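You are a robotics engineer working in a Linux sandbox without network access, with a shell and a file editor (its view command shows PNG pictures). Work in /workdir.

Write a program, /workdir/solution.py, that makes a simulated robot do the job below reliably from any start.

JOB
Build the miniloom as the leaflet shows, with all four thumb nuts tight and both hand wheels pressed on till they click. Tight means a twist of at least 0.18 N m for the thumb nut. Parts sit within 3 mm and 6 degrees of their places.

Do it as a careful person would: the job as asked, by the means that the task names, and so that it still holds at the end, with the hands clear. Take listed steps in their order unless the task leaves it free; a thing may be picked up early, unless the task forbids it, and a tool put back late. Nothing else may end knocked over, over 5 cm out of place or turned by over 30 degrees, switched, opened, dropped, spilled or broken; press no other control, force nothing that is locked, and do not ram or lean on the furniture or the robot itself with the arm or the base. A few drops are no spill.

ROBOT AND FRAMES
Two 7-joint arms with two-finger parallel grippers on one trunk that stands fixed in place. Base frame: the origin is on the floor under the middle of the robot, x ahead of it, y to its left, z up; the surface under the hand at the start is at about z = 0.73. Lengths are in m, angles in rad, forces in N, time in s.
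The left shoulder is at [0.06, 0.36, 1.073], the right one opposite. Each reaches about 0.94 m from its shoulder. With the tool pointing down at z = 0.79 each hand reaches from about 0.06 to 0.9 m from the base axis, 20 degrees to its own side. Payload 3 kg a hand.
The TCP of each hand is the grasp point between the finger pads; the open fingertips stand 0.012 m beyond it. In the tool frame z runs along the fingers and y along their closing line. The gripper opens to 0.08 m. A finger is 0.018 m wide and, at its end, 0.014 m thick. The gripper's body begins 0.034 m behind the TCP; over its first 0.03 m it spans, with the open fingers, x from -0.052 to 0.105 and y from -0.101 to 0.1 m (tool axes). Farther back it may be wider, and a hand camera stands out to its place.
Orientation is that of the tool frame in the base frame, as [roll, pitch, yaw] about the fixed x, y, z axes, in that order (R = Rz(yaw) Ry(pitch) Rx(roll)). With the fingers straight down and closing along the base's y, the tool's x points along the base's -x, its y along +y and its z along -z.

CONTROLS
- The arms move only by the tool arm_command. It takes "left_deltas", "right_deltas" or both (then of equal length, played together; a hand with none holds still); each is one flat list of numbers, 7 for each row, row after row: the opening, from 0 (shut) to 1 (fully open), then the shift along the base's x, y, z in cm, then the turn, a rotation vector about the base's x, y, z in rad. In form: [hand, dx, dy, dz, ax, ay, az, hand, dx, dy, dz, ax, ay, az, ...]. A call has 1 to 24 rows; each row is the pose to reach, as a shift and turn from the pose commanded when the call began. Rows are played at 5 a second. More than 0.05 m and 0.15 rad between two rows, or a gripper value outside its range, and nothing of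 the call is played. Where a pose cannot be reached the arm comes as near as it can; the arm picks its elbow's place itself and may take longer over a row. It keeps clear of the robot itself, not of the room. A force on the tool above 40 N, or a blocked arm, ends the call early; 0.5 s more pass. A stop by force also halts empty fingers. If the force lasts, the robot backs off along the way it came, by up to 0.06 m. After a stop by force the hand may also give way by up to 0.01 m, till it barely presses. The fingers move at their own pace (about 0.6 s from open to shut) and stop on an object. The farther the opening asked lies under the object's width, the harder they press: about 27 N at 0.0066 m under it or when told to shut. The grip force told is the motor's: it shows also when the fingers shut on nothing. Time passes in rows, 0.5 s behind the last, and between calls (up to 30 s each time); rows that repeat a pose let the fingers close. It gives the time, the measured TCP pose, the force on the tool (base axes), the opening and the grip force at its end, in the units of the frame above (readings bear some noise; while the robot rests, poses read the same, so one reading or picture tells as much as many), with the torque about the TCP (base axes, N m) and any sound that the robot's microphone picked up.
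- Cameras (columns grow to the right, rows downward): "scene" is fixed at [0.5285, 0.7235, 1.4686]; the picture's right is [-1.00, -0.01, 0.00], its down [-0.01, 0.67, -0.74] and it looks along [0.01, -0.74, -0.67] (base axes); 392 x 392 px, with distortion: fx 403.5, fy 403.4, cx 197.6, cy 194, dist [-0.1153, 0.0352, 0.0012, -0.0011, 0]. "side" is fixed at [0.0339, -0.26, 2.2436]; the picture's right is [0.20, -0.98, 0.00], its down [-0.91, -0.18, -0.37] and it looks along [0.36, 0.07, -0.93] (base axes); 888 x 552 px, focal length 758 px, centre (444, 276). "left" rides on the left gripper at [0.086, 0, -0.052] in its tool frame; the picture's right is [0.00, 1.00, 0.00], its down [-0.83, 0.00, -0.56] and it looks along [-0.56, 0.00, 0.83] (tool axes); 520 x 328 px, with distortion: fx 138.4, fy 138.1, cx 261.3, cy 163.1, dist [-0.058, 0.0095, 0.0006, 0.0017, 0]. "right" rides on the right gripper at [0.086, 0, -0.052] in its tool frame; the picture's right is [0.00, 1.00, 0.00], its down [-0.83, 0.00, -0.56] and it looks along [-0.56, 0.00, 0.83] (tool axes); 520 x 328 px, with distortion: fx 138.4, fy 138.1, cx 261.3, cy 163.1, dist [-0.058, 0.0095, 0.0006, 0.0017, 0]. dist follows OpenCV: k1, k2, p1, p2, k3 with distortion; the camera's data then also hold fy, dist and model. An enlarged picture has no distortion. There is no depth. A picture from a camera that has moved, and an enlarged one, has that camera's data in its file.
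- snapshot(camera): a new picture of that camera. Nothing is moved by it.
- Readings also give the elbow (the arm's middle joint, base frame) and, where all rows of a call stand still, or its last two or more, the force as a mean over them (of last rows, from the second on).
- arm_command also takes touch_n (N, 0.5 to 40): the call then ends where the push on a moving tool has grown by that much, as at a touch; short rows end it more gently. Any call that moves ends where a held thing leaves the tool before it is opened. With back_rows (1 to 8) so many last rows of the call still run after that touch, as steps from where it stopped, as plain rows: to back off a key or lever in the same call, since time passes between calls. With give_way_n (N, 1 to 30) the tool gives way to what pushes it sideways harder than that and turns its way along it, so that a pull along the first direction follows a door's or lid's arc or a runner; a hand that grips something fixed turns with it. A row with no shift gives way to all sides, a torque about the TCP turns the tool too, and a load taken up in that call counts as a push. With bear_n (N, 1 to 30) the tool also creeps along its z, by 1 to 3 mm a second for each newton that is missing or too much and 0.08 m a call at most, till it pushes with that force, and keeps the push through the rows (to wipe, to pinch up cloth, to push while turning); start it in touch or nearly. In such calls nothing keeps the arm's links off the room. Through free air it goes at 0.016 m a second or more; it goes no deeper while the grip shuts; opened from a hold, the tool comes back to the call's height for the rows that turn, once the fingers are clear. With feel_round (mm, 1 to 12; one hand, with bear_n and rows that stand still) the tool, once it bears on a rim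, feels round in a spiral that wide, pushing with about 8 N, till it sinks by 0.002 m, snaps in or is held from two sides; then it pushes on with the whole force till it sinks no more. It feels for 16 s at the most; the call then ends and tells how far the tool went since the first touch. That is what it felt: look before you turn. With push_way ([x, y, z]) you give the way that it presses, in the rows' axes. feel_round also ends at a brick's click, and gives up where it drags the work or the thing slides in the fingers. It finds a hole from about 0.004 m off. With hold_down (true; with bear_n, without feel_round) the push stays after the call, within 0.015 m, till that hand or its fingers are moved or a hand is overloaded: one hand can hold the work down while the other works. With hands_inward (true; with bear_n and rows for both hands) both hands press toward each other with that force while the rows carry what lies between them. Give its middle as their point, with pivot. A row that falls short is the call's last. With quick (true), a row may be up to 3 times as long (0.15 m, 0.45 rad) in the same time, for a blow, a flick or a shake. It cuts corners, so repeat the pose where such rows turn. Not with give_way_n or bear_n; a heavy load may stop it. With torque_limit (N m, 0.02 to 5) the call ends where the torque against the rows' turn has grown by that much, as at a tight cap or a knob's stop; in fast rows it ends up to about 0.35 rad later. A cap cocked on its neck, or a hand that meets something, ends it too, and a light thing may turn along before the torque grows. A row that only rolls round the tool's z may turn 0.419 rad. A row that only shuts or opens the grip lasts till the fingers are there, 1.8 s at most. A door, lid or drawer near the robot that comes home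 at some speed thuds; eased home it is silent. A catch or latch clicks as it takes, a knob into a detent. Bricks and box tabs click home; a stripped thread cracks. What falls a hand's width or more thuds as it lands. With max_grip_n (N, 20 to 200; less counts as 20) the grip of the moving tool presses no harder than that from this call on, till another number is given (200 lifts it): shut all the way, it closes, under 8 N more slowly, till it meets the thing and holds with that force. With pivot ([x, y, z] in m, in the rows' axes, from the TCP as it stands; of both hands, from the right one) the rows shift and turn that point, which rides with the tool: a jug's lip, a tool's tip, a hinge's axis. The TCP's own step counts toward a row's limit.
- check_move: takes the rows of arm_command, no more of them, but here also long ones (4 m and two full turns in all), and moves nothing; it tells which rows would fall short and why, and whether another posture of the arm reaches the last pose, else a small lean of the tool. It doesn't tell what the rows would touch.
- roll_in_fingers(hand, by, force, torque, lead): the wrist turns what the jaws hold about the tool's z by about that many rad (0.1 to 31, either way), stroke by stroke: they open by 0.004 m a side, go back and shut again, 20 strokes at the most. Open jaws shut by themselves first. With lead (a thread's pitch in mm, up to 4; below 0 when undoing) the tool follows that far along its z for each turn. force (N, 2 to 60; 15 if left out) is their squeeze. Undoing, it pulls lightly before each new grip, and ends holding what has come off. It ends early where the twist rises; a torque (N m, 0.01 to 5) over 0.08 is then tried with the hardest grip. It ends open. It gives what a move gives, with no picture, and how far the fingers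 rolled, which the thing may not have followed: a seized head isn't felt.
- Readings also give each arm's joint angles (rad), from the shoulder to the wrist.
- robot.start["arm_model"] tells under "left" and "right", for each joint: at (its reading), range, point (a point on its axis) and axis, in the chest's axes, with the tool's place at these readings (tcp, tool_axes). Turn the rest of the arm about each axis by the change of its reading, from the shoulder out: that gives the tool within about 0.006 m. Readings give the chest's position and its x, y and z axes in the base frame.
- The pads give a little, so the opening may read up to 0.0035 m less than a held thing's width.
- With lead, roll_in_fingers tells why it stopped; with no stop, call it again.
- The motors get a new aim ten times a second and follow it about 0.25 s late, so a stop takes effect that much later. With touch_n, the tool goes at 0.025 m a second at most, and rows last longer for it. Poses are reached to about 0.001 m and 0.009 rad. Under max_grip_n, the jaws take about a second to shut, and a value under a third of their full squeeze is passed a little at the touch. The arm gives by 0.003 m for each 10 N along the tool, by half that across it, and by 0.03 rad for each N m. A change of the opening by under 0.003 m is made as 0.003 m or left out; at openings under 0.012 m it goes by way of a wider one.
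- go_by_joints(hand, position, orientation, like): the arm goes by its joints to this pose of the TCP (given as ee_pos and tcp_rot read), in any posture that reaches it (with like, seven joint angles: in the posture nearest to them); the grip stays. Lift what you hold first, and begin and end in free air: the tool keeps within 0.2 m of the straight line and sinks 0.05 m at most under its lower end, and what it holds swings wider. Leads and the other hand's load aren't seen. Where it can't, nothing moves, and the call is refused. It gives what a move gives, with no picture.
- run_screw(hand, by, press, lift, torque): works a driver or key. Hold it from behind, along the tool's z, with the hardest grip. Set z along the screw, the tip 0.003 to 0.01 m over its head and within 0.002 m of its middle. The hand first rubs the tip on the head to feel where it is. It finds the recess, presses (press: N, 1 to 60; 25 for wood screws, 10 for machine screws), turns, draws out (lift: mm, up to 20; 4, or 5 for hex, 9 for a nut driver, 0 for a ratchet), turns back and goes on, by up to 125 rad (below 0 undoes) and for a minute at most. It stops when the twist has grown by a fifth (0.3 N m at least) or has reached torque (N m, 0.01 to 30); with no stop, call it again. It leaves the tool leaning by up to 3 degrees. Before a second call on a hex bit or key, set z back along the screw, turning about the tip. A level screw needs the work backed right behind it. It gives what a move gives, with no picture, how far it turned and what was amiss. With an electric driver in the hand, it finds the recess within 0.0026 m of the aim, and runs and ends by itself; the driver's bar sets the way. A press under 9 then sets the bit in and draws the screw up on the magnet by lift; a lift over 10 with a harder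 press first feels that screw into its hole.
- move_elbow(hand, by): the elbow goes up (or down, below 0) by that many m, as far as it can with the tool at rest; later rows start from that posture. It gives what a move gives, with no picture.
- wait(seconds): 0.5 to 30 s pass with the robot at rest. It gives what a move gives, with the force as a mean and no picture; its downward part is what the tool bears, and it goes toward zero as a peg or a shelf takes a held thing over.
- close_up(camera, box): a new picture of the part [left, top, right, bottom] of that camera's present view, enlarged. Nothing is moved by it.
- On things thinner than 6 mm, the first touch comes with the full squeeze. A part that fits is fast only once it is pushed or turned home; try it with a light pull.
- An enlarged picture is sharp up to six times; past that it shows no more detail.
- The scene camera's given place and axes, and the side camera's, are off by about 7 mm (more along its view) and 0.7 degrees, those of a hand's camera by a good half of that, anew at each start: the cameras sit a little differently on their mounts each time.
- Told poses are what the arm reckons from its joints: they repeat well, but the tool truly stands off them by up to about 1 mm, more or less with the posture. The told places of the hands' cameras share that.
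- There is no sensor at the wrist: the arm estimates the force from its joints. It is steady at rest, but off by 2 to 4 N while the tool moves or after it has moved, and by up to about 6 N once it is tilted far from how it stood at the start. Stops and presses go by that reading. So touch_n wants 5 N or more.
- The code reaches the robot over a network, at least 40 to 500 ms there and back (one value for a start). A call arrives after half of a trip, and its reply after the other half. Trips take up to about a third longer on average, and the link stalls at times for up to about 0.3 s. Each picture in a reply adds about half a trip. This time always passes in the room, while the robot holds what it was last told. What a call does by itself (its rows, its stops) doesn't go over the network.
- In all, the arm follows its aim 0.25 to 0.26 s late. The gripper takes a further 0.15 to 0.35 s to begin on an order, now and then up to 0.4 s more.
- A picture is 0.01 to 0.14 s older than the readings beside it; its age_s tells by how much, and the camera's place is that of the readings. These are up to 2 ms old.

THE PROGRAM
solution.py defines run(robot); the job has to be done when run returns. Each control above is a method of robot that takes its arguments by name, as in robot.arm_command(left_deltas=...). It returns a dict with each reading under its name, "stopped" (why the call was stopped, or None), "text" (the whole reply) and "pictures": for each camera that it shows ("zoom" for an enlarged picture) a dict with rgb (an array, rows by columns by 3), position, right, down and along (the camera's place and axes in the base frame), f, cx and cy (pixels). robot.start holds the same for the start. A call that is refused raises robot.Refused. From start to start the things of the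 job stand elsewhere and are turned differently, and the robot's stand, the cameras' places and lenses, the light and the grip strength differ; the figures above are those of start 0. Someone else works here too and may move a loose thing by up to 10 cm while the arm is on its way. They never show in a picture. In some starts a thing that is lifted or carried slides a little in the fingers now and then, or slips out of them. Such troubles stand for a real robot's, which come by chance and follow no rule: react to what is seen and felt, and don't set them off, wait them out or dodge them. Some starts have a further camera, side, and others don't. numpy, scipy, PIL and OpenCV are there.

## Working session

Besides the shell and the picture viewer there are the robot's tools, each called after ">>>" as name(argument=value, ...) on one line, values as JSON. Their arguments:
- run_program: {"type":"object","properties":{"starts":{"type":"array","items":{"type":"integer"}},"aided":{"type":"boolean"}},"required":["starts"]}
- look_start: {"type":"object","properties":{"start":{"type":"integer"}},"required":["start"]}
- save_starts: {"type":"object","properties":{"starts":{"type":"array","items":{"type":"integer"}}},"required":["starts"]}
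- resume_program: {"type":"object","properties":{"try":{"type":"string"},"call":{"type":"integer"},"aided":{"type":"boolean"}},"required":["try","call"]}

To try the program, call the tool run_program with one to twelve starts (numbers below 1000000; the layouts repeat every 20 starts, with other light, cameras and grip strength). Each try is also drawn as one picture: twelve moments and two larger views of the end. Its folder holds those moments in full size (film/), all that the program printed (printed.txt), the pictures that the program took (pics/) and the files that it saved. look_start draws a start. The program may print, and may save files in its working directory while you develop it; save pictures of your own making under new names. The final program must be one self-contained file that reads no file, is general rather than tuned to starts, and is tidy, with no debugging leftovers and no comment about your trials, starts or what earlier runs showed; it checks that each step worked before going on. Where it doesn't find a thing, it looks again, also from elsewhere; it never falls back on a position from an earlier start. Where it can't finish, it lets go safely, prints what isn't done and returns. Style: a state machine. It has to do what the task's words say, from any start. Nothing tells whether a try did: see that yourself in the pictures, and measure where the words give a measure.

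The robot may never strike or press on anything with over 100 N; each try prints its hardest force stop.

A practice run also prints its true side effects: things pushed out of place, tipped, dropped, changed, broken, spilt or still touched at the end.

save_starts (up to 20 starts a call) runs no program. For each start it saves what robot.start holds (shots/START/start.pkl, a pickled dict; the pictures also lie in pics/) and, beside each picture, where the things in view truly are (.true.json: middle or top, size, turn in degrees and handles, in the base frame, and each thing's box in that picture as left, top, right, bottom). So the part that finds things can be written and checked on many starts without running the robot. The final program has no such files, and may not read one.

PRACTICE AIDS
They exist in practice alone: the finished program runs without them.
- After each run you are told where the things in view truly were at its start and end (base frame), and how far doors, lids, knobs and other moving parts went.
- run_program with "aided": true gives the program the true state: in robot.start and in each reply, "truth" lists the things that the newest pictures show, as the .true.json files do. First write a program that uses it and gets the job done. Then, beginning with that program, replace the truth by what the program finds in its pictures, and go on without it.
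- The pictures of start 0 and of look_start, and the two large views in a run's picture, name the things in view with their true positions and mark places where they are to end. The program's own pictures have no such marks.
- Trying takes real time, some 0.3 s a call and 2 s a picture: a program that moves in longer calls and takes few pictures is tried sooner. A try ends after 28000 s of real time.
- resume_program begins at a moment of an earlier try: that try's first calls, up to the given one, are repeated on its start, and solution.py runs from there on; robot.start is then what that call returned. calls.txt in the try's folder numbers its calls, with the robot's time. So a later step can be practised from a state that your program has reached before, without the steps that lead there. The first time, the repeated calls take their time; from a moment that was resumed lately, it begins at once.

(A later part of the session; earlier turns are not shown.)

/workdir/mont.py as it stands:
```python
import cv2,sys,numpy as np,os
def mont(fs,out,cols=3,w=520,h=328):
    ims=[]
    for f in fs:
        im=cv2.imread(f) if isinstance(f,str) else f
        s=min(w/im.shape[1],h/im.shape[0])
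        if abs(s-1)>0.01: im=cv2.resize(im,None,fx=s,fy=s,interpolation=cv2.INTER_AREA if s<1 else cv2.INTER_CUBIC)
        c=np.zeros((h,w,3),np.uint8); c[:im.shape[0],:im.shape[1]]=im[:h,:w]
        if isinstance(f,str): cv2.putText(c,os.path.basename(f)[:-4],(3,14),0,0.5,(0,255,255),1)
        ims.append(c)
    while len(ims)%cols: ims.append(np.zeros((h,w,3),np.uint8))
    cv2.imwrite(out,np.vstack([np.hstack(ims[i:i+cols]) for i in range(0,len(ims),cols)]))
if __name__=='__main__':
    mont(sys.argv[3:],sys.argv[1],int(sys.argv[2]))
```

```bash
cd /workdir && cat src/g_find.py; cat x_dev.py x_drop.py res.sh lg.sh f.sh build.sh; cat /tmp/e.py
```

```text
# ---------------------------------------------------------------- finding things

SURE, LIKELY, DOUBTFUL = 0.75, 0.62, 0.4


def redness(view, points):
    """The red tint at the points (the table has none), and whether the view takes them in."""
    pixels, inside = view.project(points)
    return sample(view.tint[..., 0], pixels.reshape(len(points), -1, 2)).reshape(inside.shape), inside


def find_leaflet(views, origin):
    """The leaflet behind the plate, by the outline of its foot against the table."""
    def band(inset):
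        foot = [(inset, y, 0) for y in np.linspace(-190, 190, 12)]
        return np.array(foot + [(0.42 * z, s * (210 - inset), z) for s in BOTH for z in range(15, 90, 15)]) * MM

    places = np.mgrid[0.16:0.27:0.005, -0.2:0.2:0.007, 0:1].reshape(3, -1).T + origin[:3, 3] - PLATE * MM * Z
    rated = []
    for yaw in range(-9, 10):
        score = 0
        for view, sign in itertools.product(views, BOTH):
            red, inside = redness(view, places[:, None] + carry(at(0, 0, 0, yaw), band(6 * sign)))
            score = score + sign * (np.sign(red - 0.13) * inside).sum(1)
        rated.append((score.max(), pose(places[score.argmax()]) @ at(0, 0, 0, yaw)))
    return Body('leaflet', max(rated, key=lambda pair: pair[0])[1])


def tip_first(frame, views, others):
    """A beam's pose, turned about if its long tip shows at the other end."""
    evidence = []
    for side in BOTH:
        points, reds = carry(frame, np.outer([103, 105, 107], X * side * MM)), []
        for view in views:
            red, inside = redness(view, points)
            beyond = view.eye + (points - view.eye) * ((view.eye[2] - TABLE_Z) / (view.eye[2] - points[:, 2:]))
            if (inside & view.unhidden(beyond, others)).all():
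                reds.append(red.mean())
        evidence.append(np.median(reds) if reds else 0.1)
    return frame if evidence[0] >= evidence[1] else frame @ at(0, 0, 0, 180)


def density(tint, kind):
    """How usual the tints are for a kind of thing. All but the table may glare."""
    def hump(name):
        centre, spread = np.float32(COLOURS.get(name, COLOURS['other']))
        return (1 + (((tint - centre) / spread) ** 2).sum(-1) / 4) ** -3.5 / spread.prod()

    return hump('table') if kind == 'table' else hump(kind.split()[-1]) + 0.03 * hump('glare')


class Backdrop:
    """What a view shows of the known bodies: for each pixel their height, and how usual its colour is for them."""

    def __init__(self, view, bodies):
        self.view = view
        self.height, self.usual = np.zeros(view.rgb.shape[:2], np.float32), density(view.tint, 'other')
        for shape, frame in view.blockers:
            self.height = np.maximum(self.height, view.heights(shape, frame))
        for body in bodies:
            self.add(body)

    def add(self, body):
        heights = self.view.heights(*body)
        nearer = heights > self.height
        self.height[nearer], self.usual[nearer] = heights[nearer], density(self.view.tint[nearer], body.kind)

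    def evidence(self, kind, pixels=...):
        """From -1 to 1: how much better the pixels' colours suit a part of this kind than what is known."""
        own = density(self.view.tint[pixels], kind)
        usual = self.usual[pixels] + 0.15 * density(self.view.tint[pixels], 'other')
        return (own - usual) / (own + usual)


class Volume:
    """The evidence for a kind of part in a grid of cells over the table, and a search for the poses that suit it."""

    CELL = 2.5 * MM

    def __init__(self, kind, backdrops, low, high, upright):
        self.shape, self.corner, self.upright = SHAPES[kind], np.r_[low, TABLE_Z - 2 * self.CELL], upright
        height = np.ptp(self.shape.corners[:, 2]) if upright else 0.17
        size = np.int32(np.r_[np.subtract(high, low), height + 6 * self.CELL] / self.CELL)
        total, count = np.zeros((2, *size[::-1]), np.float32)
        for backdrop in backdrops:
            view, evidence = backdrop.view, backdrop.evidence(kind)
            layers = np.dstack([np.minimum(evidence, 2 * evidence), 2 - backdrop.height])
            lens = np.vstack([np.c_[np.diag(view.focal), view.centre], Z]) @ view.camera[:3, :3].T
            for level in range(size[2]):
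                origin = self.corner + level * self.CELL * Z
                seen = cv2.warpPerspective(layers, lens @ np.c_[self.CELL * X, self.CELL * Y, origin - view.eye],
                                           size[:2].tolist(), flags=cv2.WARP_INVERSE_MAP | cv2.INTER_NEAREST)
                shown = 2 - seen[..., 1] < origin[2]
                total[level] += seen[..., 0] * shown
                count[level] += shown
        self.cells = np.where(count > 0, np.maximum(total / (count + 0.3), -1), np.float32(-0.5)).T
        self.random = np.random.default_rng(0)
        margin = 7 * MM
        points = self.random.uniform(self.shape.corners.min(0) - margin, self.shape.corners.max(0) + margin, (3000, 3))
        depth = self.shape.distance(points)
        self.inside, self.shell = points[depth < 0][:100], points[(depth > 3 * MM) & (depth < margin)][:100]

    def index(self, points):
        cells = np.clip(np.round((points - self.corner) / self.CELL), 0, np.subtract(self.cells.shape, 1))
        return tuple(np.moveaxis(cells.astype(int), -1, 0))

    def points_from(self, evidence):
        return self.corner + self.CELL * np.argwhere(self.cells >= evidence)

    def score(self, rotations, places):
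        inside, shell = (self.cells[self.index(points @ rotations.swapaxes(1, 2) + places[:, None])].mean(1)
                         for points in (self.inside, self.shell))
        return inside - 0.5 * shell

    def climb(self, likely):
        """Random poses on the likely points, the best of them improved step by step: (score, pose), best first."""
        random, upright = self.random, self.upright
        draws, kept = (4000, 60) if upright else (10000, 150)
        lies = Rotation.create_group('O').as_matrix()[random.integers(24, size=draws)]
        rotations = turn(np.outer(random.uniform(0, 2 * np.pi, draws), Z))
        if not upright:
            rotations = turn(random.normal(0, 0.5, (draws, 3)) * random.random((draws, 1))) @ rotations @ lies
        places = random.choice(likely, draws) - (rotations @ random.choice(self.inside, draws)[..., None])[..., 0]
        if upright:
            places[:, 2] = TABLE_Z - self.shape.corners[:, 2].min()
        scores = self.score(rotations, places)
        best = np.argsort(-scores)[:kept]
        scores, rotations, places = scores[best], rotations[best], places[best]
        middle, spread = self.inside.mean(0), self.inside.var(0)
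        for stride in np.geomspace(6, 0.7, 60 if upright else 200) * MM:
            shifts, turns = random.normal(0, stride, (2, kept, 3)) * (random.random((2, kept, 3)) < 0.6)
            if upright:
                shifts[:, 2] = turns[:, :2] = 0
            turned = rotations @ turn(0.7 * turns / np.sqrt(spread.sum() - spread))
            moved = places + shifts + (rotations - turned) @ middle
            tried = self.score(turned, moved)
            better = tried > scores
            scores[better], rotations[better], places[better] = tried[better], turned[better], moved[better]
        return [(scores[i], pose(places[i], rotations[i])) for i in np.argsort(-scores)]

    def candidates(self):
        """A few unlike poses at the likeliest place, which is then struck out."""
        likely = self.points_from(min(0.5 * self.cells.max(), self.cells.max()))
        climbed, frames = self.climb(likely), []
        if not self.upright:
            nearest = np.argsort(self.shape.distance(carry(inverse(climbed[0][1]), likely)))[:20 * len(self.shape.skin)]
            climbed = sorted(climbed + self.climb(likely[nearest]), key=lambda pair: -pair[0])
        middle = carry(climbed[0][1], self.inside.mean(0))
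        for score, frame in climbed:
            near = length(carry(frame, self.inside.mean(0)) - middle) < 0.03
            if score > max(climbed[0][0] - 0.3, 0.3) and near and all(
                    np.abs(frame[:3, 2] - other[:3, 2]).max() > 0.3 or abs(frame[:3, 0] @ other[:3, 0]) < 0.95
                    or length(frame[:3, 3] - other[:3, 3]) > 7 * MM for other in frames):
                frames.append(frame)
        likely = self.points_from(0.01)
        self.cells[self.index(likely[self.shape.distance(carry(inverse(climbed[0][1]), likely)) < 6 * MM])] = 0
        return frames[:4 if self.upright else 12]


class Sighting:
    """A part's pose as the pictures give it, and how sure that is (about 0 to 1)."""

    def __init__(self, found, support):
        self.frame, self.fit, self.support = found.frame, found, support
        self.sure = 0.5 * found.quality + 0.25 * found.weakest + 0.25 * support


class Scene:
    """Some views, and the bodies in them that are already known."""

    def __init__(self, views, table, known):
        self.views, self.known = views, list(known)
        self.backdrops = [Backdrop(view, [table] + self.known) for view in views]

    def add(self, body):
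        self.known.append(body)
        for backdrop in self.backdrops:
            backdrop.add(body)

    def nearest(self, point):
        return sorted(self.views, key=lambda view: length(view.eye - point) - view.project(point)[1])[:4]

    def support(self, kind, frame):
        """The mean evidence of the pixels that a part would take up."""
        views = self.nearest(frame[:3, 3])
        evidence = np.concatenate([backdrop.evidence(kind, backdrop.view.heights(SHAPES[kind], frame) > backdrop.height)
                                   for backdrop in self.backdrops if backdrop.view in views])
        return evidence.sum() / (len(evidence) + 100)

    def locate(self, kind, frame, spread):
        """Fits a part near `frame`, within `spread` mm. If it lies level, or is seen from one side only,
        just its place and turn on the table are fitted."""
        planar = np.abs(frame[2, :3]).max() > 0.9999 or len(self.views) < 3
        axes = np.eye(3) if planar else frame[:3, :3]
        reach = np.ptp(carry(frame, SHAPES[kind].corners) @ axes, axis=0) / 2
        swing = np.degrees(1.5 * spread * MM / np.sqrt(reach @ reach - reach ** 2))
        freedom = np.r_[spread, spread, spread, swing] * ((1, 1, 0.1, 1e-3, 1e-3, 1) if planar else 1)
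        found = fit([(SHAPES[kind], ALONE)], frame, self.nearest(frame[:3, 3]), self.known, freedom,
                    np.geomspace(0.8 * spread, 1.5, 5 if planar else 8), axes, slack=0.6 if len(self.views) < 3 else 1.2)
        return Sighting(found, self.support(kind, found.frame))

    def right_way_round(self, kind, sighting):
        """The sighting, or a clearly surer one with the part turned over where it lies."""
        frame, shape = sighting.frame, SHAPES[kind]
        if kind == 'beam':
            return self.locate(kind, tip_first(frame, self.nearest(frame[:3, 3]), self.known), 4)
        middle, rivals = pose(shape.skin.mean(0)), []
        for rotation in (X / 2,) if kind in ('keeper', 'rail') else (X, Y, Z):
            turned = frame @ middle @ pose(rotation=turn(np.pi * rotation)) @ inverse(middle)
            rise = carry(frame, shape.corners)[:, 2].min() - carry(turned, shape.corners)[:, 2].min()
            rivals.append(self.locate(kind, shifted(turned, rise * Z), 5))
        rival = max(rivals, key=lambda other: other.sure)
        return rival if rival.sure > sighting.sure + 0.03 else sighting

    def best_of(self, kind, frames, upright):
        """The surest sighting from any of these poses that does not run into a known body, or None."""
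        sightings = [self.locate(kind, frame, 7) for frame in frames]
        best = max((sighting for sighting in sightings if not overlaps(Body(kind, sighting.frame), self.known)),
                   key=lambda sighting: sighting.sure, default=None)
        return self.right_way_round(kind, best) if best and (kind == 'beam' or not upright) else best


def find_parts(bench, views, low, high, guesses, upright):
    """Adds to the bench the missing parts that the views show at the guessed poses or within the bounds,
    the large and the clear ones first. Returns the places that are worth a closer look."""
    scene, leads = Scene(views, bench.table, bench.bodies()), {}
    low, high = np.maximum(low, bench.low - 0.03), np.minimum(high, bench.high + 0.06)

    def tries(kind):
        yield from ([frame] for other, frame in guesses if other == kind)
        volume = Volume(kind, scene.backdrops, low, high, upright)
        yield from (volume.candidates() for _ in range(bench.unfound(kind) + 3))

    for bar, kind in itertools.product((SURE, LIKELY), sorted(SEATS, key=lambda kind: -len(SHAPES[kind].skin))):
        for frames in tries(kind) if bench.unfound(kind) else ():
            sighting = scene.best_of(kind, frames, upright)
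            if sighting and sighting.sure > bar:
                bench.loose.append(Body(kind, settled(kind, sighting.frame)))
                scene.add(bench.loose[-1])
                if not bench.unfound(kind):
                    break
            elif sighting and bar == LIKELY and sighting.sure > leads.get(kind, (DOUBTFUL,))[0]:
                leads[kind] = sighting.sure, sighting.frame[:3, 3]
    return [place for kind, (_, place) in leads.items() if bench.unfound(kind)]


def settled(kind, frame):
    """The most nearly upright of the poses that look alike; one that all but lies flat is laid flat."""
    alike = {'keeper': 180, 'rail': 180, 'beam': 45, 'wheel': 1}.get(kind, 360)
    frame = max((frame @ pose(rotation=turn(X * np.radians(roll))) for roll in range(0, 360, alike)),
                key=lambda rolled: rolled[2, 2])
    middle = pose(SHAPES[kind].skin.mean(0))
    face = np.argmax(np.abs(frame[2, :3]))
    tilt = Rotation.align_vectors([Z], [frame[:3, face] * np.sign(frame[2, face])])[0].as_rotvec()
    flat = nudged(frame @ middle, np.r_[0, 0, 0, tilt]) @ inverse(middle)
    corners = carry(flat, SHAPES[kind].corners)
    gap = corners[:, 2].min() - TABLE_Z
    if gap < 1.5 * MM and (length(tilt) < 0.3 or kind == 'beam'):
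        return shifted(flat, -gap * Z)
    return flat if length(corners - carry(frame, SHAPES[kind].corners)).max() < 2 * MM else frame


def fit_loom(bench, views, spread):
    """Fits the plate together with the parts that sit firmly on it, from several starts if the first fits badly."""
    firm = [part for part in bench.fitted if part.kind in ('frame', 'keeper', 'block')]
    members = [(bench.plate.shape, ALONE)] + [(part.shape, part.seat) for part in firm]
    others = [body for body in bench.bodies(bench.plate, *firm) if length(body.centre - bench.plate.centre) < 0.22]

    def attempt(shift):
        start = shifted(bench.plate.frame, shift * MM)
        return fit(members, start, views, others, (spread, spread, 1, 0.2, 0.2, spread / 3),
                   np.geomspace(spread, 1, 6), expected=levelled(start))

    best = attempt(0 * X)
    if best.merit < 1.2:
        rival = max((attempt(far * way) for far in (6, -6, 13, -13) for way in (X, Y)), key=lambda found: found.merit)
        best = rival if rival.merit > best.merit + 0.15 else best
    return best


def find_base(view, known):
    """The base plate as one view gives it, or None."""
    scene = Scene([view], Body('table', pose((0.47, 0.1, TABLE_Z))), known)
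    frames = Volume('base', scene.backdrops, (0.2, -0.45), (0.9, 0.4), True).candidates()
    sighting = max((scene.locate('base', start, 20) for frame in frames for start in (frame, pose(frame[:3, 3]))),
                   key=lambda found: found.sure, default=None)
    if sighting is None or sighting.support < 0.4:
        return None
    return levelled(sighting.frame if sighting.frame[0, 0] > 0 else sighting.frame @ at(0, 0, 0, 180))


def levelled(plate):
    return pose((*plate[:2, 3], TABLE_Z + PLATE * MM), turn(Z * np.arctan2(plate[1, 0], plate[0, 0])))


def fit_held(part, held, tool, views, others):
    """Fits a part in the fingers; `held` is its pose in the tool's frame as last known.
    If that no longer matches, the ways it can slide between the pads are tried."""
    def attempt(grip, slide, freedom, reaches):
        start = grip @ pose(np.array([slide[0], 0, slide[1]]) * MM, turn(Y * np.radians(slide[2])))
        return fit([(part.shape, held)], start, views, others, freedom, reaches, tool[:3, :3])

    best = attempt(tool, (0, 0, 0), (1.5, 0.7, 1, 0.3, 1, 0.4), (2.5, 2, 1.5, 1, 1))
    while best.merit < 1.5:
        slid = max((attempt(best.frame, slide, (4, 0.5, 3, 0.2, 4, 0.3), (4, 3, 2, 1.5, 1))
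                    for slide in itertools.product((0, -6, 6), (0, -5, 7), (0, -5, 5, -11, 11))),
                   key=lambda found: found.merit)
        if slid.merit < best.merit + 0.1:
            break
        best = slid
    best.frame = inverse(tool) @ best.frame @ held
    return best


# ======== dev hooks
import pickle,time,zlib,base64
DEV={'calls':0,'n':0,'t':time.time(),'reply':{}}
def r1(x,n=1): return np.round(np.asarray(x,float),n).tolist()
class Spy:
    def __init__(s,r): s._r=r; s.start=r.start; s.Refused=r.Refused
    def __getattr__(s,n):
        def f(**k):
            DEV['calls']+=1; r=getattr(s._r,n)(**k)
            if n in('close_up','snapshot'): DEV['meta']={a:b for a,b in list(r['pictures'].values())[-1].items() if a!='rgb'}; DEV['meta']['truth']=r.get('truth')
            if 'time_s' in r: DEV['reply']=r
            if r.get('stopped'): log('   stop:',r['stopped'][:110])
            if 'feel_round' in k: log('   feel:',' | '.join(l for l in r['text'].split('\n') if not l.startswith(('left','right_','time_s','chest','right joints')))[:400])
            if r.get('stopped') and DEV['B'].held is not None: log('      at',r1((np.array(r[DEV['B'].arm.hand+'_ee_pos'])-DEV['B'].goal()[:3,3])*1e3))
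            if 'out of reach' in r['text']: log('   reach:',[l for l in r['text'].split('\n') if 'out of reach' in l][0][:250])
            if n=='check_move' and 'fall short' in r['text']: log('   check:',r['text'][:260])
            for l in r['text'].split('\n'):
                if any(w in l for w in ('sound','click','thud','crack','hear')): log('   heard:',l[:200])
            return r
        return f
LOG=open('log.txt','w')
def log(*a): print(*a,file=LOG,flush=True)
def draw(name,views,bodies,others=()):
    ims=[]
    for v in views:
        s=min(780/v.rgb.shape[1],492/v.rgb.shape[0]); im=cv2.resize(v.rgb[...,::-1].astype(np.uint8),None,fx=s,fy=s,interpolation=cv2.INTER_CUBIC)
        bl=v.blockers; v.blockers=bl[:2]; bs=bl[2:]+bodies
        for i,(sh,T) in enumerate(bs):
            e=Edges(v,sh,T,[b for k,b in enumerate(bs) if k!=i]+list(others))
            for p,o in zip(v.project(carry(T,sh.points[e.index]))[0],e.outline): cv2.circle(im,tuple(int(x) for x in ((p+.5)*s-.5)*16),14,((255,0,255) if i==0 else (255,0,0)) if o else (255,255,0),-1,cv2.LINE_AA,4)
        v.blockers=bl; c=np.zeros((492,780,3),np.uint8); c[:im.shape[0],:im.shape[1]]=im[:492,:780]; ims.append(c)
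    cv2.imwrite(f"o{DEV['calls']:03d}_{name}.jpg",np.hstack(ims))
_locate,_fit_held,_fit_loom,_step=Scene.locate,fit_held,fit_loom,Builder.step
def locate(S,kind,frame,spread):
    x=_locate(S,kind,frame,spread)
    if DEV['state'] in('inspect','check'):
        log('   locate',kind,r1([x.sure,x.fit.quality,x.support],2),r1(step_between(frame,x.frame)*1e3)); draw(kind,S.views[:2],[(SHAPES[kind],x.frame)],S.known)
    return x
Scene.locate=locate; _bo=Scene.best_of
def bo(S,kind,frames,upright):
    x=_bo(S,kind,frames,upright)
    if x and x.sure>.4 and DEV['B'].job:
        log('   cand',kind,upright,r1([x.sure,x.fit.quality,x.support],2),r1(x.frame[:3,3]*1e3,0),r1(x.frame[2,:3],2))
        if x.sure>LIKELY: draw('found_'+kind,S.nearest(x.frame[:3,3])[:2],[(SHAPES[kind],x.frame)],S.known)
    return x
Scene.best_of=bo
def fit_held(part,held,tool,views,others):
    F=_fit_held(part,held,tool,views,others); log('   held',r1([F.quality,F.weakest],2),F.count,r1(step_between(held,F.frame)*1e3)); return F
def fit_loom(bench,views,spread):
    F=_fit_loom(bench,views,spread); log('   loom',r1([F.quality,F.weakest],2),F.count,r1(step_between(bench.origin,F.frame)*1e3))
    draw('loom',views[-2:],[(bench.plate.shape,F.frame)]+[(p.shape,F.frame@p.seat) for p in bench.fitted]); return F
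class Pk(pickle.Pickler):
    def persistent_id(s,o):
        if isinstance(o,Spy): return ('robot',)
        if isinstance(o,type) and globals().get(o.__name__) is o and o.__name__!='Rotation': return ('class',o.__name__)
        if isinstance(o,Shape) and o in SHAPES.values(): return ('shape',next(k for k,v in SHAPES.items() if v is o))
        if isinstance(o,np.ndarray) and o.size>20000: return ('zeros',o.shape)
def unpk(f,robot):
    class U(pickle.Unpickler):
        def persistent_load(s,p): return robot if p[0]=='robot' else globals()[p[1]] if p[0]=='class' else SHAPES[p[1]] if p[0]=='shape' else np.zeros(p[1],np.float32)
    return U(f).load()
def dstep(B,state):
    n=state.__name__; DEV['B']=B; DEV['state']=n; j=B.job; x=''
    if j:
        for st in (j.source,j.target,(j.sequel or j).target): st.__dict__.pop('crowd',None)
    with open(f"s{DEV['calls']:03d}.pkl",'wb') as f: Pk(f).dump((B,n))
    if n=='approach':
        g=j.grasp.tool; x=f"== {j.hand} {j.kind} mid {inverse(g)[0,3]*1e3:.0f} pitch {np.degrees(np.arcsin(g[2,0])):.0f} cost {j.cost:.1f} from {r1((j.part.centre-B.bench.origin[:3,3])*1e3,0)} to {r1((j.target.frame[:3,3]-B.bench.origin[:3,3])*1e3,0)} {'HANDOVER' if j.sequel else 'ASIDE' if j.target.seat is None else ''}"
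    elif B.held is not None and n not in('lift','carry','recover','withdraw'): x=f"short {B.shortfall():.1f} err {r1(step_between(B.goal(B.shortfall()),B.arm.pose)*1e3)} F {r1(B.arm.force)} w {B.arm.width*1e3:.1f}"
    if n in('screw','regrip','release') and j.kind=='nut': x+=f" h {B.height:.1f} proofs {B.proofs} roll {B.arm.roll:.1f} gf {DEV['reply'][B.arm.hand+'_gripper_force']}"
    if n in('inspect','insert','recover') and hasattr(B.arm,'joints'): x+=f" q {r1(B.arm.joints)}"
    log(f"{DEV['calls']} t{DEV['reply'].get('time_s',0):.0f} r{time.time()-DEV['t']:.0f} {n}",x)
    if STOP(B,n): return None
    out=_step(B,state)
    if n in('survey','search'): log('   MISSING',[k for k in SEATS if B.bench.unfound(k)],len(B.leads))
    return out
Builder.step=dstep
_look=Arm.look
def look(a,*p,**k):
    v=_look(a,*p,**k)
    with open('looks.pkl','ab') as f: pickle.dump((DEV['calls'],DEV['meta'],a.mount,a.pose,a.width),f)
    return v
Arm.look=look
def STOP(B,n): return False
RESUME=None
def EXP(B,n): return getattr(B,n)
def run(robot):
    robot=Spy(robot)
    if RESUME is None: return Builder(robot).run()
    import io
    B,n=unpk(io.BytesIO(zlib.decompress(base64.b64decode(RESUME[1]))),robot); DEV['calls']=RESUME[0]; DEV['B']=B
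    state=EXP(B,n)
    while state: state=B.step(state)
def st(B,tag='',a=None):
    r=DEV['reply']; a=a or B.arm; print(tag,f"t{r['time_s']:.0f} r{time.time()-DEV['t']:.0f} short {B.shortfall():.1f} err {r1(step_between(B.goal(B.shortfall()),B.arm.pose)*1e3)} F {r1(a.force)} T {r[a.hand+'_wrist_torque']} w {a.width*1e3:.1f}")
def txt(): t=DEV['reply']['text']; print('  >>',' | '.join(l for l in t.split('\n') if not l.startswith(('left_','right_','time_s','chest','Waits')))[:700])


# ======== dev: let parts fall
P_DROP={}
_play=Arm.play
def play(a,poses,**k):
    B=DEV['B']; n=DEV.get('state')
    rng=DEV.setdefault('rng',np.random.default_rng(int(B.robot.start['pictures']['left']['rgb'].sum())))
    if n=='lift':
        p=B.job.part; DEV['left']=rng.integers(2,30) if B.job.target.seat is not None and p.kind not in DEV.setdefault('dropped',[]) and rng.random()<P_DROP.get(p.kind,0) else 1e9
    elif n in('sight','align') and a is B.arm and B.held is not None:
        if DEV['left']<len(poses):
            _play(a,poses[:DEV['left']]); DEV['left']=1e9; DEV['dropped'].append(B.job.kind); log('   DROP',B.job.kind,n,r1((a.pose[:3,3]-B.bench.origin[:3,3])*1e3,0)); a.grip(a.width+.012); a.grip(0); return 'let fall'
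        DEV['left']-=len(poses)
    return _play(a,poses,**k)
Arm.play=play
#!/bin/bash
# res.sh RUNDIR CALL [extra files]: build a solution that resumes from a saved state
cd /workdir; python3 -c "
import zlib,base64,sys
print('RESUME=(%d,%r)'%(int('$2'),base64.b64encode(zlib.compress(open('runs/$1/s%03d.pkl'%int('$2'),'rb').read())).decode()))" > /tmp/res.py; shift; shift; ./build.sh x_dev.py /tmp/res.py "$@"
#!/bin/bash
# lg.sh RUN [from] [to]: condensed log
cd /workdir/runs/$1* ; awk -v a=${2:-0} -v b=${3:-9999} '/^[0-9]/{c=$1} c>=a&&c<=b' log.txt | grep -vE '^[0-9]+ t[0-9]+ r[0-9]+ (plan|grasp|lift|carry|inspect|check|sight|align) ' | sed -E 's/-?0\.0([],])/0\1/g; s/\.0([],])/\1/g; s/, / /g; s/the force on the tool changed by as much.*/touch/' | cut -c1-${W:-170}
#!/bin/bash
# f.sh RUN PATTERN FROM TO [nth]: log lines round a match
L=$(ls -d /workdir/runs/$1*)/log.txt; n=$(grep -n "$2" $L | sed -n "${5:-1}p" | cut -d: -f1); sed -n "$((n+$3)),$((n+$4))p" $L | grep -vE " plan | search |MISSING \[\]| grasp $| lift $| carry $|inspect| check $"| sed -E 's/\.0([],])/\1/g; s/, / /g; s/the force on the tool changed by as much.*/touch/; s/ r[0-9]+ / /' | cut -c1-${W:-150}
#!/bin/bash
cd /workdir; cat src/*.py "$@" > solution.py; python3 -m py_compile solution.py
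P_DROP={'frame':.5,'stretcher':.7,'beam':.4,'keeper':.5,'rail':.5,'nut':.4,'wheel':.6,'block':.6,'heddle':1}
def STOP(B,n):
    k=B.bench and B.bench.next_kind()
    return time.time()-DEV['t']>7000
_finish=Builder.finish
def finish(B):
    k=B.bench and B.bench.next_kind()
    if k in('stretcher','nut','wheel') and B.held is None:
        log('   GIVE UP',k); print('GIVE UP',k); b=B.bench; s=b.free_seats(k)[0]; b.fitted.append(Body(k,b.plate.frame@s,s))
        if b.unfound(k)<0: p=next(p for p in b.loose if p.kind==k); b.loose.remove(p); b.fixed.append(p)
        B.mishaps=0; return B.plan
    return _finish(B)
Builder.finish=finish
```

```bash
cd /workdir && cat src/a_geom.py | sed -n 1,177p; cat dev.py; nproc; free -g
```

```text
import contextlib
import functools
import itertools

import cv2
import numpy as np
from scipy import ndimage
from scipy.spatial import ConvexHull
from scipy.spatial.transform import Rotation

MM = 0.001
X, Y, Z = np.eye(3)
ALONE = np.eye(4)


# ---------------------------------------------------------------- poses

def turn(vector):
    return Rotation.from_rotvec(vector).as_matrix()


def turn_of(matrix):
    return Rotation.from_matrix(matrix).as_rotvec()


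def pose(position=(0, 0, 0), rotation=None):
    result = np.eye(4)
    result[:3, 3] = position
    if rotation is not None:
        result[:3, :3] = rotation
    return result


def inverse(frame):
    return pose(-frame[:3, :3].T @ frame[:3, 3], frame[:3, :3].T)


def carry(frame, points):
    return np.asarray(points, float) @ frame[:3, :3].T + frame[:3, 3]


def shifted(frame, shift):
    return pose(frame[:3, 3] + shift, frame[:3, :3])


def nudged(frame, step):
    """The frame shifted by step[:3] and turned by step[3:] about its own origin."""
    return pose(frame[:3, 3] + step[:3], turn(step[3:]) @ frame[:3, :3])


def step_between(first, second):
    return np.r_[second[:3, 3] - first[:3, 3], turn_of(second[:3, :3] @ first[:3, :3].T)]


def length(vectors):
    return np.linalg.norm(vectors, axis=-1)


def unit(vectors):
    return vectors / np.maximum(length(vectors), 1e-12)[..., None]


def wrap(angle):
    return (angle + np.pi) % (2 * np.pi) - np.pi


# ---------------------------------------------------------------- shapes

class Prism:
    """A convex outline (mm, anticlockwise) drawn out along a coordinate axis."""

    def __init__(self, outline, axis, low, high, smooth=False):
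        outline = np.asarray(outline, float)
        self.smooth = smooth
        self.axis = np.eye(3)[axis]
        across = np.eye(3)[[(axis + 1) % 3, (axis + 2) % 3]]
        self.rings = [(outline @ across + level * self.axis) * MM for level in (low, high)]
        self.corners = np.vstack(self.rings)
        self.sides = unit(np.cross(np.roll(self.rings[0], -1, 0) - self.rings[0], self.axis))
        self.normals = np.vstack([self.sides, -self.axis, self.axis])
        self.offsets = (self.corners @ self.normals.T).max(0)

    def distance(self, points):
        """Height over the farthest face: below zero inside."""
        return (points @ self.normals.T - self.offsets).max(-1)

    def edges(self):
        """Start, end, the two faces' normals, and whether it shows only as an outline."""
        count = len(self.sides)
        for i, side in enumerate(self.sides):
            for ring, cap in zip(self.rings, (-self.axis, self.axis)):
                yield ring[i], ring[(i + 1) % count], side, cap, False
            yield self.rings[0][i], self.rings[1][i], side, self.sides[i - 1], self.smooth

    def skin(self, spacing):
        """Points all over the surface."""
        def spread(first, second):
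            return np.linspace(first, second, int(length(second - first).max() / spacing) + 2)

        ring = self.rings[0]
        rim = np.vstack([spread(a, b)[1:] for a, b in zip(ring, np.roll(ring, -1, 0))])
        grid = np.stack(np.meshgrid(*[np.arange(a, b + 1e-9, 1.5 * spacing)
                                      for a, b in zip(ring.min(0), ring.max(0))]), -1).reshape(-1, 3)
        cap, rise = grid[self.distance(grid) < 1e-6], self.rings[1][0] - ring[0]
        return np.vstack([spread(rim, rim + rise).reshape(-1, 3), cap, cap + rise])

    def meets(self, eye, rays, grow=0.0):
        """After how many of their lengths the rays from the eye meet the prism; infinite if they miss it."""
        rate = self.normals @ rays.T + 1e-12
        reached = (self.offsets + grow - self.normals @ eye)[:, None] / rate
        enter = np.where(rate < 0, reached, 0).max(0)
        return np.where(enter < np.where(rate > 0, reached, np.inf).min(0), enter, np.inf)


def box(x, y, z):
    """A box from three spans (mm); a plain number stands for plus and minus that."""
    (x0, x1), (y0, y1), (z0, z1) = [(-s, s) if np.isscalar(s) else sorted(s) for s in (x, y, z)]
    return Prism([(x0, y0), (x1, y0), (x1, y1), (x0, y1)], 2, z0, z1)


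def rod(axis, radius, low, high, centre=(0, 0), facets=24, smooth=True):
    angles = (np.arange(facets) + 0.5) * 2 * np.pi / facets
    outline = np.c_[np.cos(angles), np.sin(angles)] * radius + centre
    return Prism(outline, axis, low, high, smooth)


class Shape:
    """Prisms less holes, with points sampled along the edges that a camera can see."""

    def __init__(self, solids, holes=(), spacing=2.5):
        self.solids, self.holes = list(solids), list(holes)
        self.corners = np.vstack([solid.corners for solid in self.solids])
        self.skin = np.vstack([solid.skin(2 * spacing * MM) for solid in self.solids])
        rows = []
        for prism in self.solids + self.holes:
            is_hole = prism in self.holes
            for start, end, first, second, outline_only in prism.edges():
                if is_hole and abs(second @ prism.axis) < 0.5:
                    continue
                count = int(length(end - start) / (spacing * MM) + 1.137)
                for share in (np.arange(count) + 0.5) / count:
                    rows.append(np.r_[start + share * (end - start), unit(end - start),
                                      -first if is_hole else first, second, outline_only, is_hole])
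        rows = np.array(rows)
        points, first, second = rows[:, :3], rows[:, 6:9], rows[:, 9:12]
        probe = 0.3 * MM
        real = self.holds(points - probe * (first + second))
        for a, b in ((1, 1), (1, -0.5), (-0.5, 1)):
            real &= ~self.holds(points + probe * (a * first + b * second))
        rows = rows[real]
        self.points, self.tangents = rows[:, :3], rows[:, 3:6]
        self.outline_only, self.on_hole = rows[:, 12] > 0, rows[:, 13] > 0
        self.first = np.where(self.on_hole[:, None], rows[:, 9:12], rows[:, 6:9])
        self.second = rows[:, 9:12]

    def holds(self, points, depth=0.0):
        inside = self.distance(points) < -depth
        for hole in self.holes:
            inside &= hole.distance(points) > depth
        return inside

    def distance(self, points):
        return np.min([solid.distance(points) for solid in self.solids], 0)

    def hides(self, eye, points, grow):
        return np.any([solid.meets(eye, points - eye, grow) < 1 for solid in self.solids], 0)

    def edges_seen_from(self, eye):
        """Indices of the edge points that face the eye, and which of them lie on the outline."""
        sight = unit(eye - self.points)
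        first, second = (sight * self.first).sum(1), (sight * self.second).sum(1)
        outline = (first > 0) != (second > 0)
        crease = (np.minimum(first, second) > 0.2) & ~self.outline_only
        crease &= ((self.first * self.second).sum(1) < 0.5) | self.on_hole
        index = np.flatnonzero(outline | crease)
        index = index[~self.hides(eye, self.points[index], -0.3 * MM)]
        return index, (outline | self.on_hole)[index]
import glob,json,os,sys
for _f in sorted(glob.glob('/workdir/src/*.py')): exec(compile(open(_f).read(),_f,'exec'))
from mont import mont
def pic(f):
    j=json.load(open(f[:-3]+'json')); j['rgb']=cv2.imread(f)[...,::-1].copy(); return j
def ray(v,px):
    d=np.r_[(np.array(px)-v.centre)/v.focal,1]; return v.camera[:3,:3]@d
def hit(v,px,axis,val):
    d=ray(v,px); return v.eye+d*(val-v.eye[axis])/d[axis]
def overlay(v,bodies,s=2,others=()):
    im=cv2.resize(v.rgb[...,::-1].astype(np.uint8),None,fx=s,fy=s,interpolation=cv2.INTER_CUBIC)
    for i,(sh,T) in enumerate(bodies):
        e=Edges(v,sh,T,[b for k,b in enumerate(bodies) if k!=i]+list(others))
        px=v.project(carry(T,sh.points[e.index]))[0]
        for p,o in zip(px,e.outline): cv2.circle(im,tuple(np.int32(((p+.5)*s-.5)*16)),12,(255,0,255) if o else (255,255,0),-1,cv2.LINE_AA,4)
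    return im
def ortho(v,origin,u,w,ur,wr,ppm=4,grid=10):
    a=np.arange(ur[0]*ppm,ur[1]*ppm)/ppm; b=np.arange(wr[1]*ppm,wr[0]*ppm,-1)/ppm
    P=np.array(origin)+MM*(a[None,:,None]*np.array(u)+b[:,None,None]*np.array(w))
    px,ok=v.project(P); im=(sample(v.rgb,px)*ok[...,None])[...,::-1].astype(np.uint8).copy(); o=im.copy()
    for i,x in enumerate(a):
        if x%grid==0: o[:,i]=255; cv2.putText(im,f'{x:.0f}',(i+1,10),0,0.33,(0,255,255),1) if x%(2*grid)==0 else 0
    for i,x in enumerate(b):
        if x%grid==0: o[i]=255; cv2.putText(im,f'{x:.0f}',(1,i-1),0,0.33,(0,255,255),1)
    return cv2.addWeighted(im,0.8,o,0.2,0)
import pickle
Grasp.rough=False
def state(run,call):
    class U(pickle.Unpickler):
        def persistent_load(s,p): return None if p[0]=='robot' else globals()[p[1]] if p[0]=='class' else SHAPES[p[1]] if p[0]=='shape' else np.zeros(p[1],np.float32)
    return U(open(glob.glob(f'/workdir/runs/{run}*/s{call:03d}.pkl')[0],'rb')).load()[0]
def r1(x,n=1): return np.round(np.asarray(x,float),n).tolist()
CAM=pose((.086,0,-.052),np.array([[0,1,0],[-.829,0,-.559],[-.559,0,.829]]).T)
def views_of(run,a,b,B,hands=None):
    d=glob.glob(f'/workdir/runs/{run}*')[0]; out=[]
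    if os.path.exists(d+'/looks.pkl'):
        f=open(d+'/looks.pkl','rb'); L=[]
        while f.peek(1): L.append(pickle.load(f))
        J={f:json.load(open(f)) for f in glob.glob(d+'/pics/*.json') if 'true' not in f}
        for n,meta,mount,tool,width in L:
            if a<n<=b:
                f=min(J,key=lambda f:length(np.subtract(J[f]['position'],meta['position']))+abs(J[f]['cx']-meta['cx'])+abs(J[f].get('age_s',0)-meta.get('age_s',0))+length(np.subtract(J[f]['right'],meta['right'])))
                v=View(pic(f[:-4]+'png'),mount,[(fingers(round(width*1e3)),tool),(PALM_BODY,tool)]); v.n=n; out.append(v)
        return out
    calls=[int(l.split()[0]) for l in open(d+'/calls.txt') if 'close_up' in l or 'snapshot' in l]
    for n,f in zip(calls,sorted(f for f in glob.glob(d+'/pics/*.png') if '/000_' not in f)):
        if a<n<=b:
            v=View(pic(f)); tool=v.told@inverse(CAM); h={'L':'left','R':'right'}[hands[len(out)]]
            v.remount(B.arms[h].mount); v.blockers=[(fingers(80),tool),(PALM_BODY,tool)]; v.n=n; out.append(v)
    return out
KN={'side frame':'frame','keeper strip':'keeper','cross rail':'rail','loom beam':'beam','heddle block':'block','stretcher':'stretcher','small heddle':'heddle','thumb nut':'nut','hand wheel':'wheel'}
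def true_body(t):
    k=KN[t['name']]; yaw=t['yaw']+{'frame':90,'keeper':90,'beam':-90,'block':90,'wheel':180}.get(k,0)
    R=turn(Z*np.radians(yaw)); c=SHAPES[k].corners; mid=(c.min(0)+c.max(0))/2
    b=Body(k,pose(np.array(t['centre'])-R@mid,R)); b.t=t; return b
def looks(run):
    f=open(glob.glob(f'/workdir/runs/{run}*')[0]+'/looks.pkl','rb'); L=[]
    while f.peek(1): L.append(pickle.load(f))
    return L
def truth_of(run,a,b):
    T={(t['name'],tuple(np.round(t['centre'],2))):t for n,m,*_ in looks(run) if a<n<=b for t in m['truth'] or () if t['name'] in KN}
    return [true_body(t) for t in T.values()]
def steps(run):
    return [(int(l.split()[0]),l.split()[3]) for l in open(glob.glob(f'/workdir/runs/{run}*')[0]+'/log.txt') if l[:1].isdigit()]
def spans(run,name):
    S=steps(run); return [(a,b) for (a,n),(b,_) in zip(S,S[1:]) if n==name]
def tile(ims,cols,w,out='pics/a.jpg'):
    ims=[cv2.resize(i,(w,int(w*ims[0].shape[0]/ims[0].shape[1])),interpolation=cv2.INTER_AREA) for i in ims]; ims+=[ims[0]*0]*(-len(ims)%cols)
    cv2.imwrite('/workdir/'+out,np.vstack([np.hstack(ims[i:i+cols]) for i in range(0,len(ims),cols)]))
bgr=lambda v:v.rgb[...,::-1].astype(np.uint8)
2
               total        used        free      shared  buff/cache   available
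Mem:               3           0           3           0           0           3
Swap:              0           0           0
```

```bash
cd /workdir && for s in 49 50 51 52 53 54 55 56 57 58 59 63; do echo "== $s"; cat runs/027_start$s/printed.txt | cut -c1-120 | uniq -c | head -12; done
```

```text
== 49
      1 sight: let fall
      1 lift: the frame is not in the fingers
      8 grasp: the frame is not in the fingers
      2 lift: the frame is not in the fingers
      2 grasp: the frame is not in the fingers
      1 lift: the frame is not in the fingers
      2 grasp: the frame is not in the fingers
      1 lift: the frame is not in the fingers
      1 grasp: the frame is not in the fingers
      1 lift: the frame is not in the fingers
      3 grasp: the frame is not in the fingers
      1 lift: the frame is not in the fingers
== 50
      1 sight: let fall
      1 align: let fall
      3 sight: let fall
      1 align: let fall
      1 grasp: the nut is not in the fingers
      5 lay_down: the nut had to be laid down
      1 lift: stopped in row 5 (right hand): the held thing left the tool; the commanded pose is now the measured one
      7 lay_down: the nut had to be laid down
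      1 GIVE UP nut
      1 grasp: the block is not in the fingers
      1 not fitted: block, heddle
== 51
      1 sight: let fall
     24 grasp: the frame is not in the fingers
      1 not fitted: frame, stretcher, beam, beam, keeper, keeper, rail, rail, nut, nut, nut, nut, wheel, wheel, block, block, he
== 52
      1 align: let fall
      1 sight: let fall
      1 align: let fall
      1 sight: let fall
      1 The miniloom is built.
== 53
      5 sight: let fall
      1 grasp: the nut is not in the fingers
      1 lay_down: the nut had to be laid down
      1 sight: let fall
      1 lay_down: the wheel had to be laid down
      2 insert: the wheel does not go in
      3 set_down: something is in the way of the wheel
      1 not fitted: wheel, block, block, heddle
== 54
      4 sight: let fall
      1 GIVE UP wheel
      1 sight: let fall
      1 lay_down: the block had to be laid down
      1 sight: let fall
      1 a thumb nut did not prove tight
== 55
      1 align: let fall
      1 sight: let fall
      2 align: let fall
      1 sight: let fall
      1 The miniloom is built.
== 56
      1 sight: let fall
      1 not fitted: keeper, keeper, rail, rail, nut, nut, nut, nut, wheel, wheel, block, block, heddle
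== 57
      3 sight: let fall
      1 align: let fall
      1 sight: let fall
      1 GIVE UP wheel
      2 sight: let fall
      1 The miniloom is built.
== 58
      2 sight: let fall
      1 lay_down: the stretcher had to be laid down
      2 sight: let fall
      1 lay_down: the keeper had to be laid down
      1 sight: let fall
      2 lay_down: the rail had to be laid down
      2 sight: let fall
      1 GIVE UP wheel
      1 sight: let fall
      1 align: let fall
      1 The miniloom is built.
== 59
      1 align: let fall
      4 sight: let fall
      1 The miniloom is built.
== 63
      1 align: let fall
      1 sight: stopped in row 2 (left hand): the held thing left the tool; the commanded pose is now the measured one
      4 sight: let fall
      1 approach: stopped in row 6 (right hand): the arm was blocked (forearm on something outside); the commanded pose is now t
      1 approach: stopped in row 4 (right hand): the arm was blocked (forearm on something outside); the commanded pose is now t
      1 approach: stopped in row 4 (right hand): the arm was blocked; the commanded pose is now the measured one
      2 approach: stopped in row 4 (right hand): the arm was blocked (forearm on something outside); the commanded pose is now t
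      1 approach: stopped in row 4 (right hand): the arm was blocked; the commanded pose is now the measured one
      2 approach: stopped in row 4 (right hand): the arm was blocked (forearm on something outside); the commanded pose is now t
      2 approach: stopped in row 4 (right hand): the arm was blocked; the commanded pose is now the measured one
      1 approach: stopped in row 5 (right hand): the arm was blocked; the commanded pose is now the measured one
      6 approach: stopped in row 4 (right hand): the arm was blocked (forearm on something outside); the commanded pose is now t
```

```bash
cd /workdir && grep -nE "screw|release.* h " runs/027_start54/log.txt | sed -E 's/ r[0-9]+ / /; s/err \[[^]]*\]//' | awk '{print}' | cut -c1-130 | awk 'NR<=90' | grep -n "" | sed -n '1,90p' | grep -E "release|proofs" | awk '{ $1=""; print }' | tail -62
```

```text
 t590 screw short -1.8 F [-0.5, -0.1, 2.4] w 25.0 h -1.8 proofs 0 roll -0.3 gf 43.5
 t605 screw short -1.5 F [-0.4, 1.9, -0.7] w 36.9 h 0.3 proofs 0 roll -2.2 gf 0.1
 t621 screw short -2.0 F [-0.4, -1.1, -0.1] w 36.7 h 0.3 proofs 0 roll -2.3 gf 0.0
 t636 screw short -1.4 F [0.7, 2.0, 0.2] w 36.9 h 0.3 proofs 0 roll -2.3 gf 0.1
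 t650 screw short -1.6 F [-1.0, 0.0, 0.8] w 36.7 h 0.3 proofs 0 roll -0.9 gf 0.0
 t665 screw short -2.7 F [-2.3, 1.6, 0.9] w 36.7 h 0.3 proofs 0 roll 0.5 gf 0.1
 t680 screw short -2.2 F [0.1, 0.3, -0.9] w 36.9 h 0.3 proofs 0 roll -2.3 gf 0.0
 t696 screw short -0.9 F [-0.8, 0.7, -0.5] w 37.4 h 0.7 proofs 0 roll -2.3 gf 0.0
 t711 screw short -2.3 F [-1.5, 2.1, 2.2] w 37.2 h 0.3 proofs 0 roll -2.3 gf 0.0
 t726 screw short -1.6 F [0.1, 0.9, -0.6] w 37.4 h 0.3 proofs 0 roll -2.3 gf 0.1
 t742 screw short -1.7 F [-0.6, 2.4, -0.7] w 37.2 h 0.3 proofs 0 roll -2.3 gf 0.0
 t758 screw short -1.5 F [-0.9, -1.5, 1.1] w 36.4 h 0.3 proofs 0 roll -2.3 gf 0.0
 t774 screw short -1.4 F [0.7, 0.8, -0.3] w 36.4 h 0.3 proofs 0 roll -2.4 gf 0.0
 t790 screw short -1.3 F [0.5, 1.6, -0.2] w 36.4 h 0.7 proofs 0 roll -2.3 gf 0.1
 t806 screw short -1.8 F [0.9, -0.7, 0.2] w 36.4 h 0.3 proofs 0 roll -2.3 gf 0.0
 t818 screw short -1.6 F [-0.1, 0.6, 0.6] w 36.4 h 0.3 proofs 0 roll -1.3 gf 0.0
 t828 screw short -1.5 F [-0.9, 0.8, 1.5] w 36.4 h 0.3 proofs 0 roll -0.3 gf 0.0
 t843 screw short -1.1 F [-1.4, 0.0, -1.2] w 36.4 h 0.3 proofs 0 roll -2.3 gf 0.0
 t858 screw short -2.4 F [0.0, -0.6, 0.1] w 36.4 h 0.3 proofs 0 roll -2.3 gf 0.0
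 t867 screw short -1.5 F [0.4, 0.1, 0.8] w 37.2 h 0.3 proofs 1 roll -1.5 gf 0.1
 t882 screw short -2.3 F [-0.4, 0.9, -1.6] w 37.2 h 0.3 proofs 1 roll -2.3 gf 0.0
 t899 screw short -2.0 F [-0.2, 0.7, -0.9] w 37.2 h 0.3 proofs 1 roll -2.3 gf 0.1
 t915 screw short -1.4 F [0.1, -2.2, 0.3] w 37.4 h 0.3 proofs 1 roll -2.4 gf 0.1
 t924 screw short -1.7 F [0.8, 1.1, -0.3] w 36.7 h 0.3 proofs 1 roll -1.5 gf 0.0
 t933 release short -2.5 F [0.6, -1.1, 1.1] w 36.7 h 0.3 proofs 1 roll -0.6 gf 0.0
 t961 screw short 6.9 F [-1.8, 0.5, -0.3] w 24.7 h 6.9 proofs 0 roll 0.1 gf 44.2
 t970 screw short 8.1 F [0.1, 0.6, -1.7] w 36.7 h 7.2 proofs 0 roll -2.1 gf 0.1
 t981 screw short 8.0 F [0.9, -0.1, -0.8] w 36.9 h 6.5 proofs 0 roll -2.1 gf 0.1
 t991 screw short 6.4 F [2.1, 1.5, -0.2] w 36.9 h 5.9 proofs 0 roll -2.1 gf 0.0
 t1002 screw short 6.7 F [0.6, 1.1, 1.2] w 36.7 h 5.2 proofs 0 roll -2.1 gf 0.0
 t1012 screw short 4.3 F [-2.4, 0.7, 0.7] w 36.9 h 4.4 proofs 0 roll -2.1 gf 0.0
 t1023 screw short 4.6 F [2.3, 0.8, -1.5] w 36.9 h 3.7 proofs 0 roll -2.1 gf 0.1
 t1034 screw short 3.7 F [0.1, -0.5, 0.3] w 36.9 h 2.9 proofs 0 roll -2.0 gf 0.0
 t1044 screw short 2.2 F [-1.1, 0.2, 0.9] w 36.9 h 2.2 proofs 0 roll -2.0 gf 0.0
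 t1054 screw short 2.1 F [1.6, -0.5, 0.0] w 36.9 h 1.6 proofs 0 roll -2.0 gf 0.0
 t1063 screw short 1.7 F [-1.0, 0.9, 0.4] w 36.9 h 1.5 proofs 1 roll -1.3 gf 0.1
 t1072 release short 1.1 F [0.7, 0.6, 0.4] w 36.7 h 1.4 proofs 2 roll -0.6 gf 0.0
 t1104 screw short 6.1 F [0.3, 1.7, 1.5] w 25.0 h 6.1 proofs 0 roll -0.6 gf 43.5
 t1114 screw short 6.0 F [0.8, -0.7, 1.6] w 36.9 h 5.9 proofs 0 roll -2.0 gf 0.0
 t1124 screw short 5.6 F [0.3, 0.1, 0.5] w 36.9 h 5.2 proofs 0 roll -2.0 gf 0.0
 t1135 screw short 4.9 F [-1.6, 0.3, 0.1] w 36.9 h 4.6 proofs 0 roll -2.0 gf 0.1
 t1145 screw short 5.0 F [-0.1, 0.7, -1.3] w 36.7 h 3.9 proofs 0 roll -2.0 gf 0.1
 t1156 screw short 3.3 F [0.7, 0.3, 0.4] w 36.7 h 3.1 proofs 0 roll -2.0 gf 0.0
 t1166 screw short 2.7 F [0.7, -0.4, 1.6] w 36.9 h 2.4 proofs 0 roll -2.0 gf 0.0
 t1176 screw short 1.8 F [-0.1, 1.4, 0.6] w 36.9 h 1.9 proofs 0 roll -2.0 gf 0.1
 t1191 screw short 0.8 F [-0.6, 1.1, -1.6] w 36.9 h 1.3 proofs 0 roll -2.0 gf 0.1
 t1206 screw short 0.6 F [-0.6, -0.2, -0.7] w 36.9 h 0.4 proofs 0 roll -2.0 gf 0.2
 t1215 screw short 0.2 F [-0.7, -1.2, -0.2] w 36.9 h 0.3 proofs 1 roll -1.2 gf 0.0
 t1223 release short -0.3 F [-0.2, -0.4, 0.0] w 36.9 h 0.3 proofs 2 roll -0.5 gf 0.1
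 t1253 screw short 5.5 F [-0.2, 1.0, 1.6] w 25.0 h 5.5 proofs 0 roll 0.3 gf 43.5
 t1262 screw short 6.2 F [-0.8, -0.6, -0.1] w 36.9 h 5.6 proofs 0 roll -2.0 gf 0.1
 t1272 screw short 5.7 F [0.9, 0.4, -0.4] w 36.9 h 4.9 proofs 0 roll -2.0 gf 0.1
 t1282 screw short 4.5 F [0.5, -0.3, -2.2] w 36.7 h 4.2 proofs 0 roll -2.0 gf 0.0
 t1292 screw short 4.1 F [-0.7, -0.3, 0.7] w 36.7 h 3.5 proofs 0 roll -2.0 gf 0.0
 t1303 screw short 3.5 F [-0.9, -1.1, -0.1] w 36.9 h 2.8 proofs 0 roll -2.0 gf 0.0
 t1313 screw short 2.2 F [-0.6, 1.0, 2.2] w 36.9 h 2.1 proofs 0 roll -2.0 gf 0.2
 t1324 screw short 2.1 F [0.2, -0.7, -0.8] w 36.9 h 1.4 proofs 0 roll -2.0 gf 0.0
 t1339 screw short 2.8 F [-0.8, -0.3, -1.4] w 36.9 h 0.8 proofs 0 roll -2.0 gf 0.1
 t1357 screw short 1.7 F [-1.0, 0.4, 0.7] w 36.9 h 0.3 proofs 0 roll -2.0 gf 0.0
 t1369 screw short 0.8 F [0.1, 0.5, 0.6] w 36.9 h 0.3 proofs 1 roll -0.8 gf 0.0
 t1377 release short 0.3 F [-1.2, -0.9, 0.1] w 36.9 h 0.3 proofs 2 roll -0.1 gf 0.1
```

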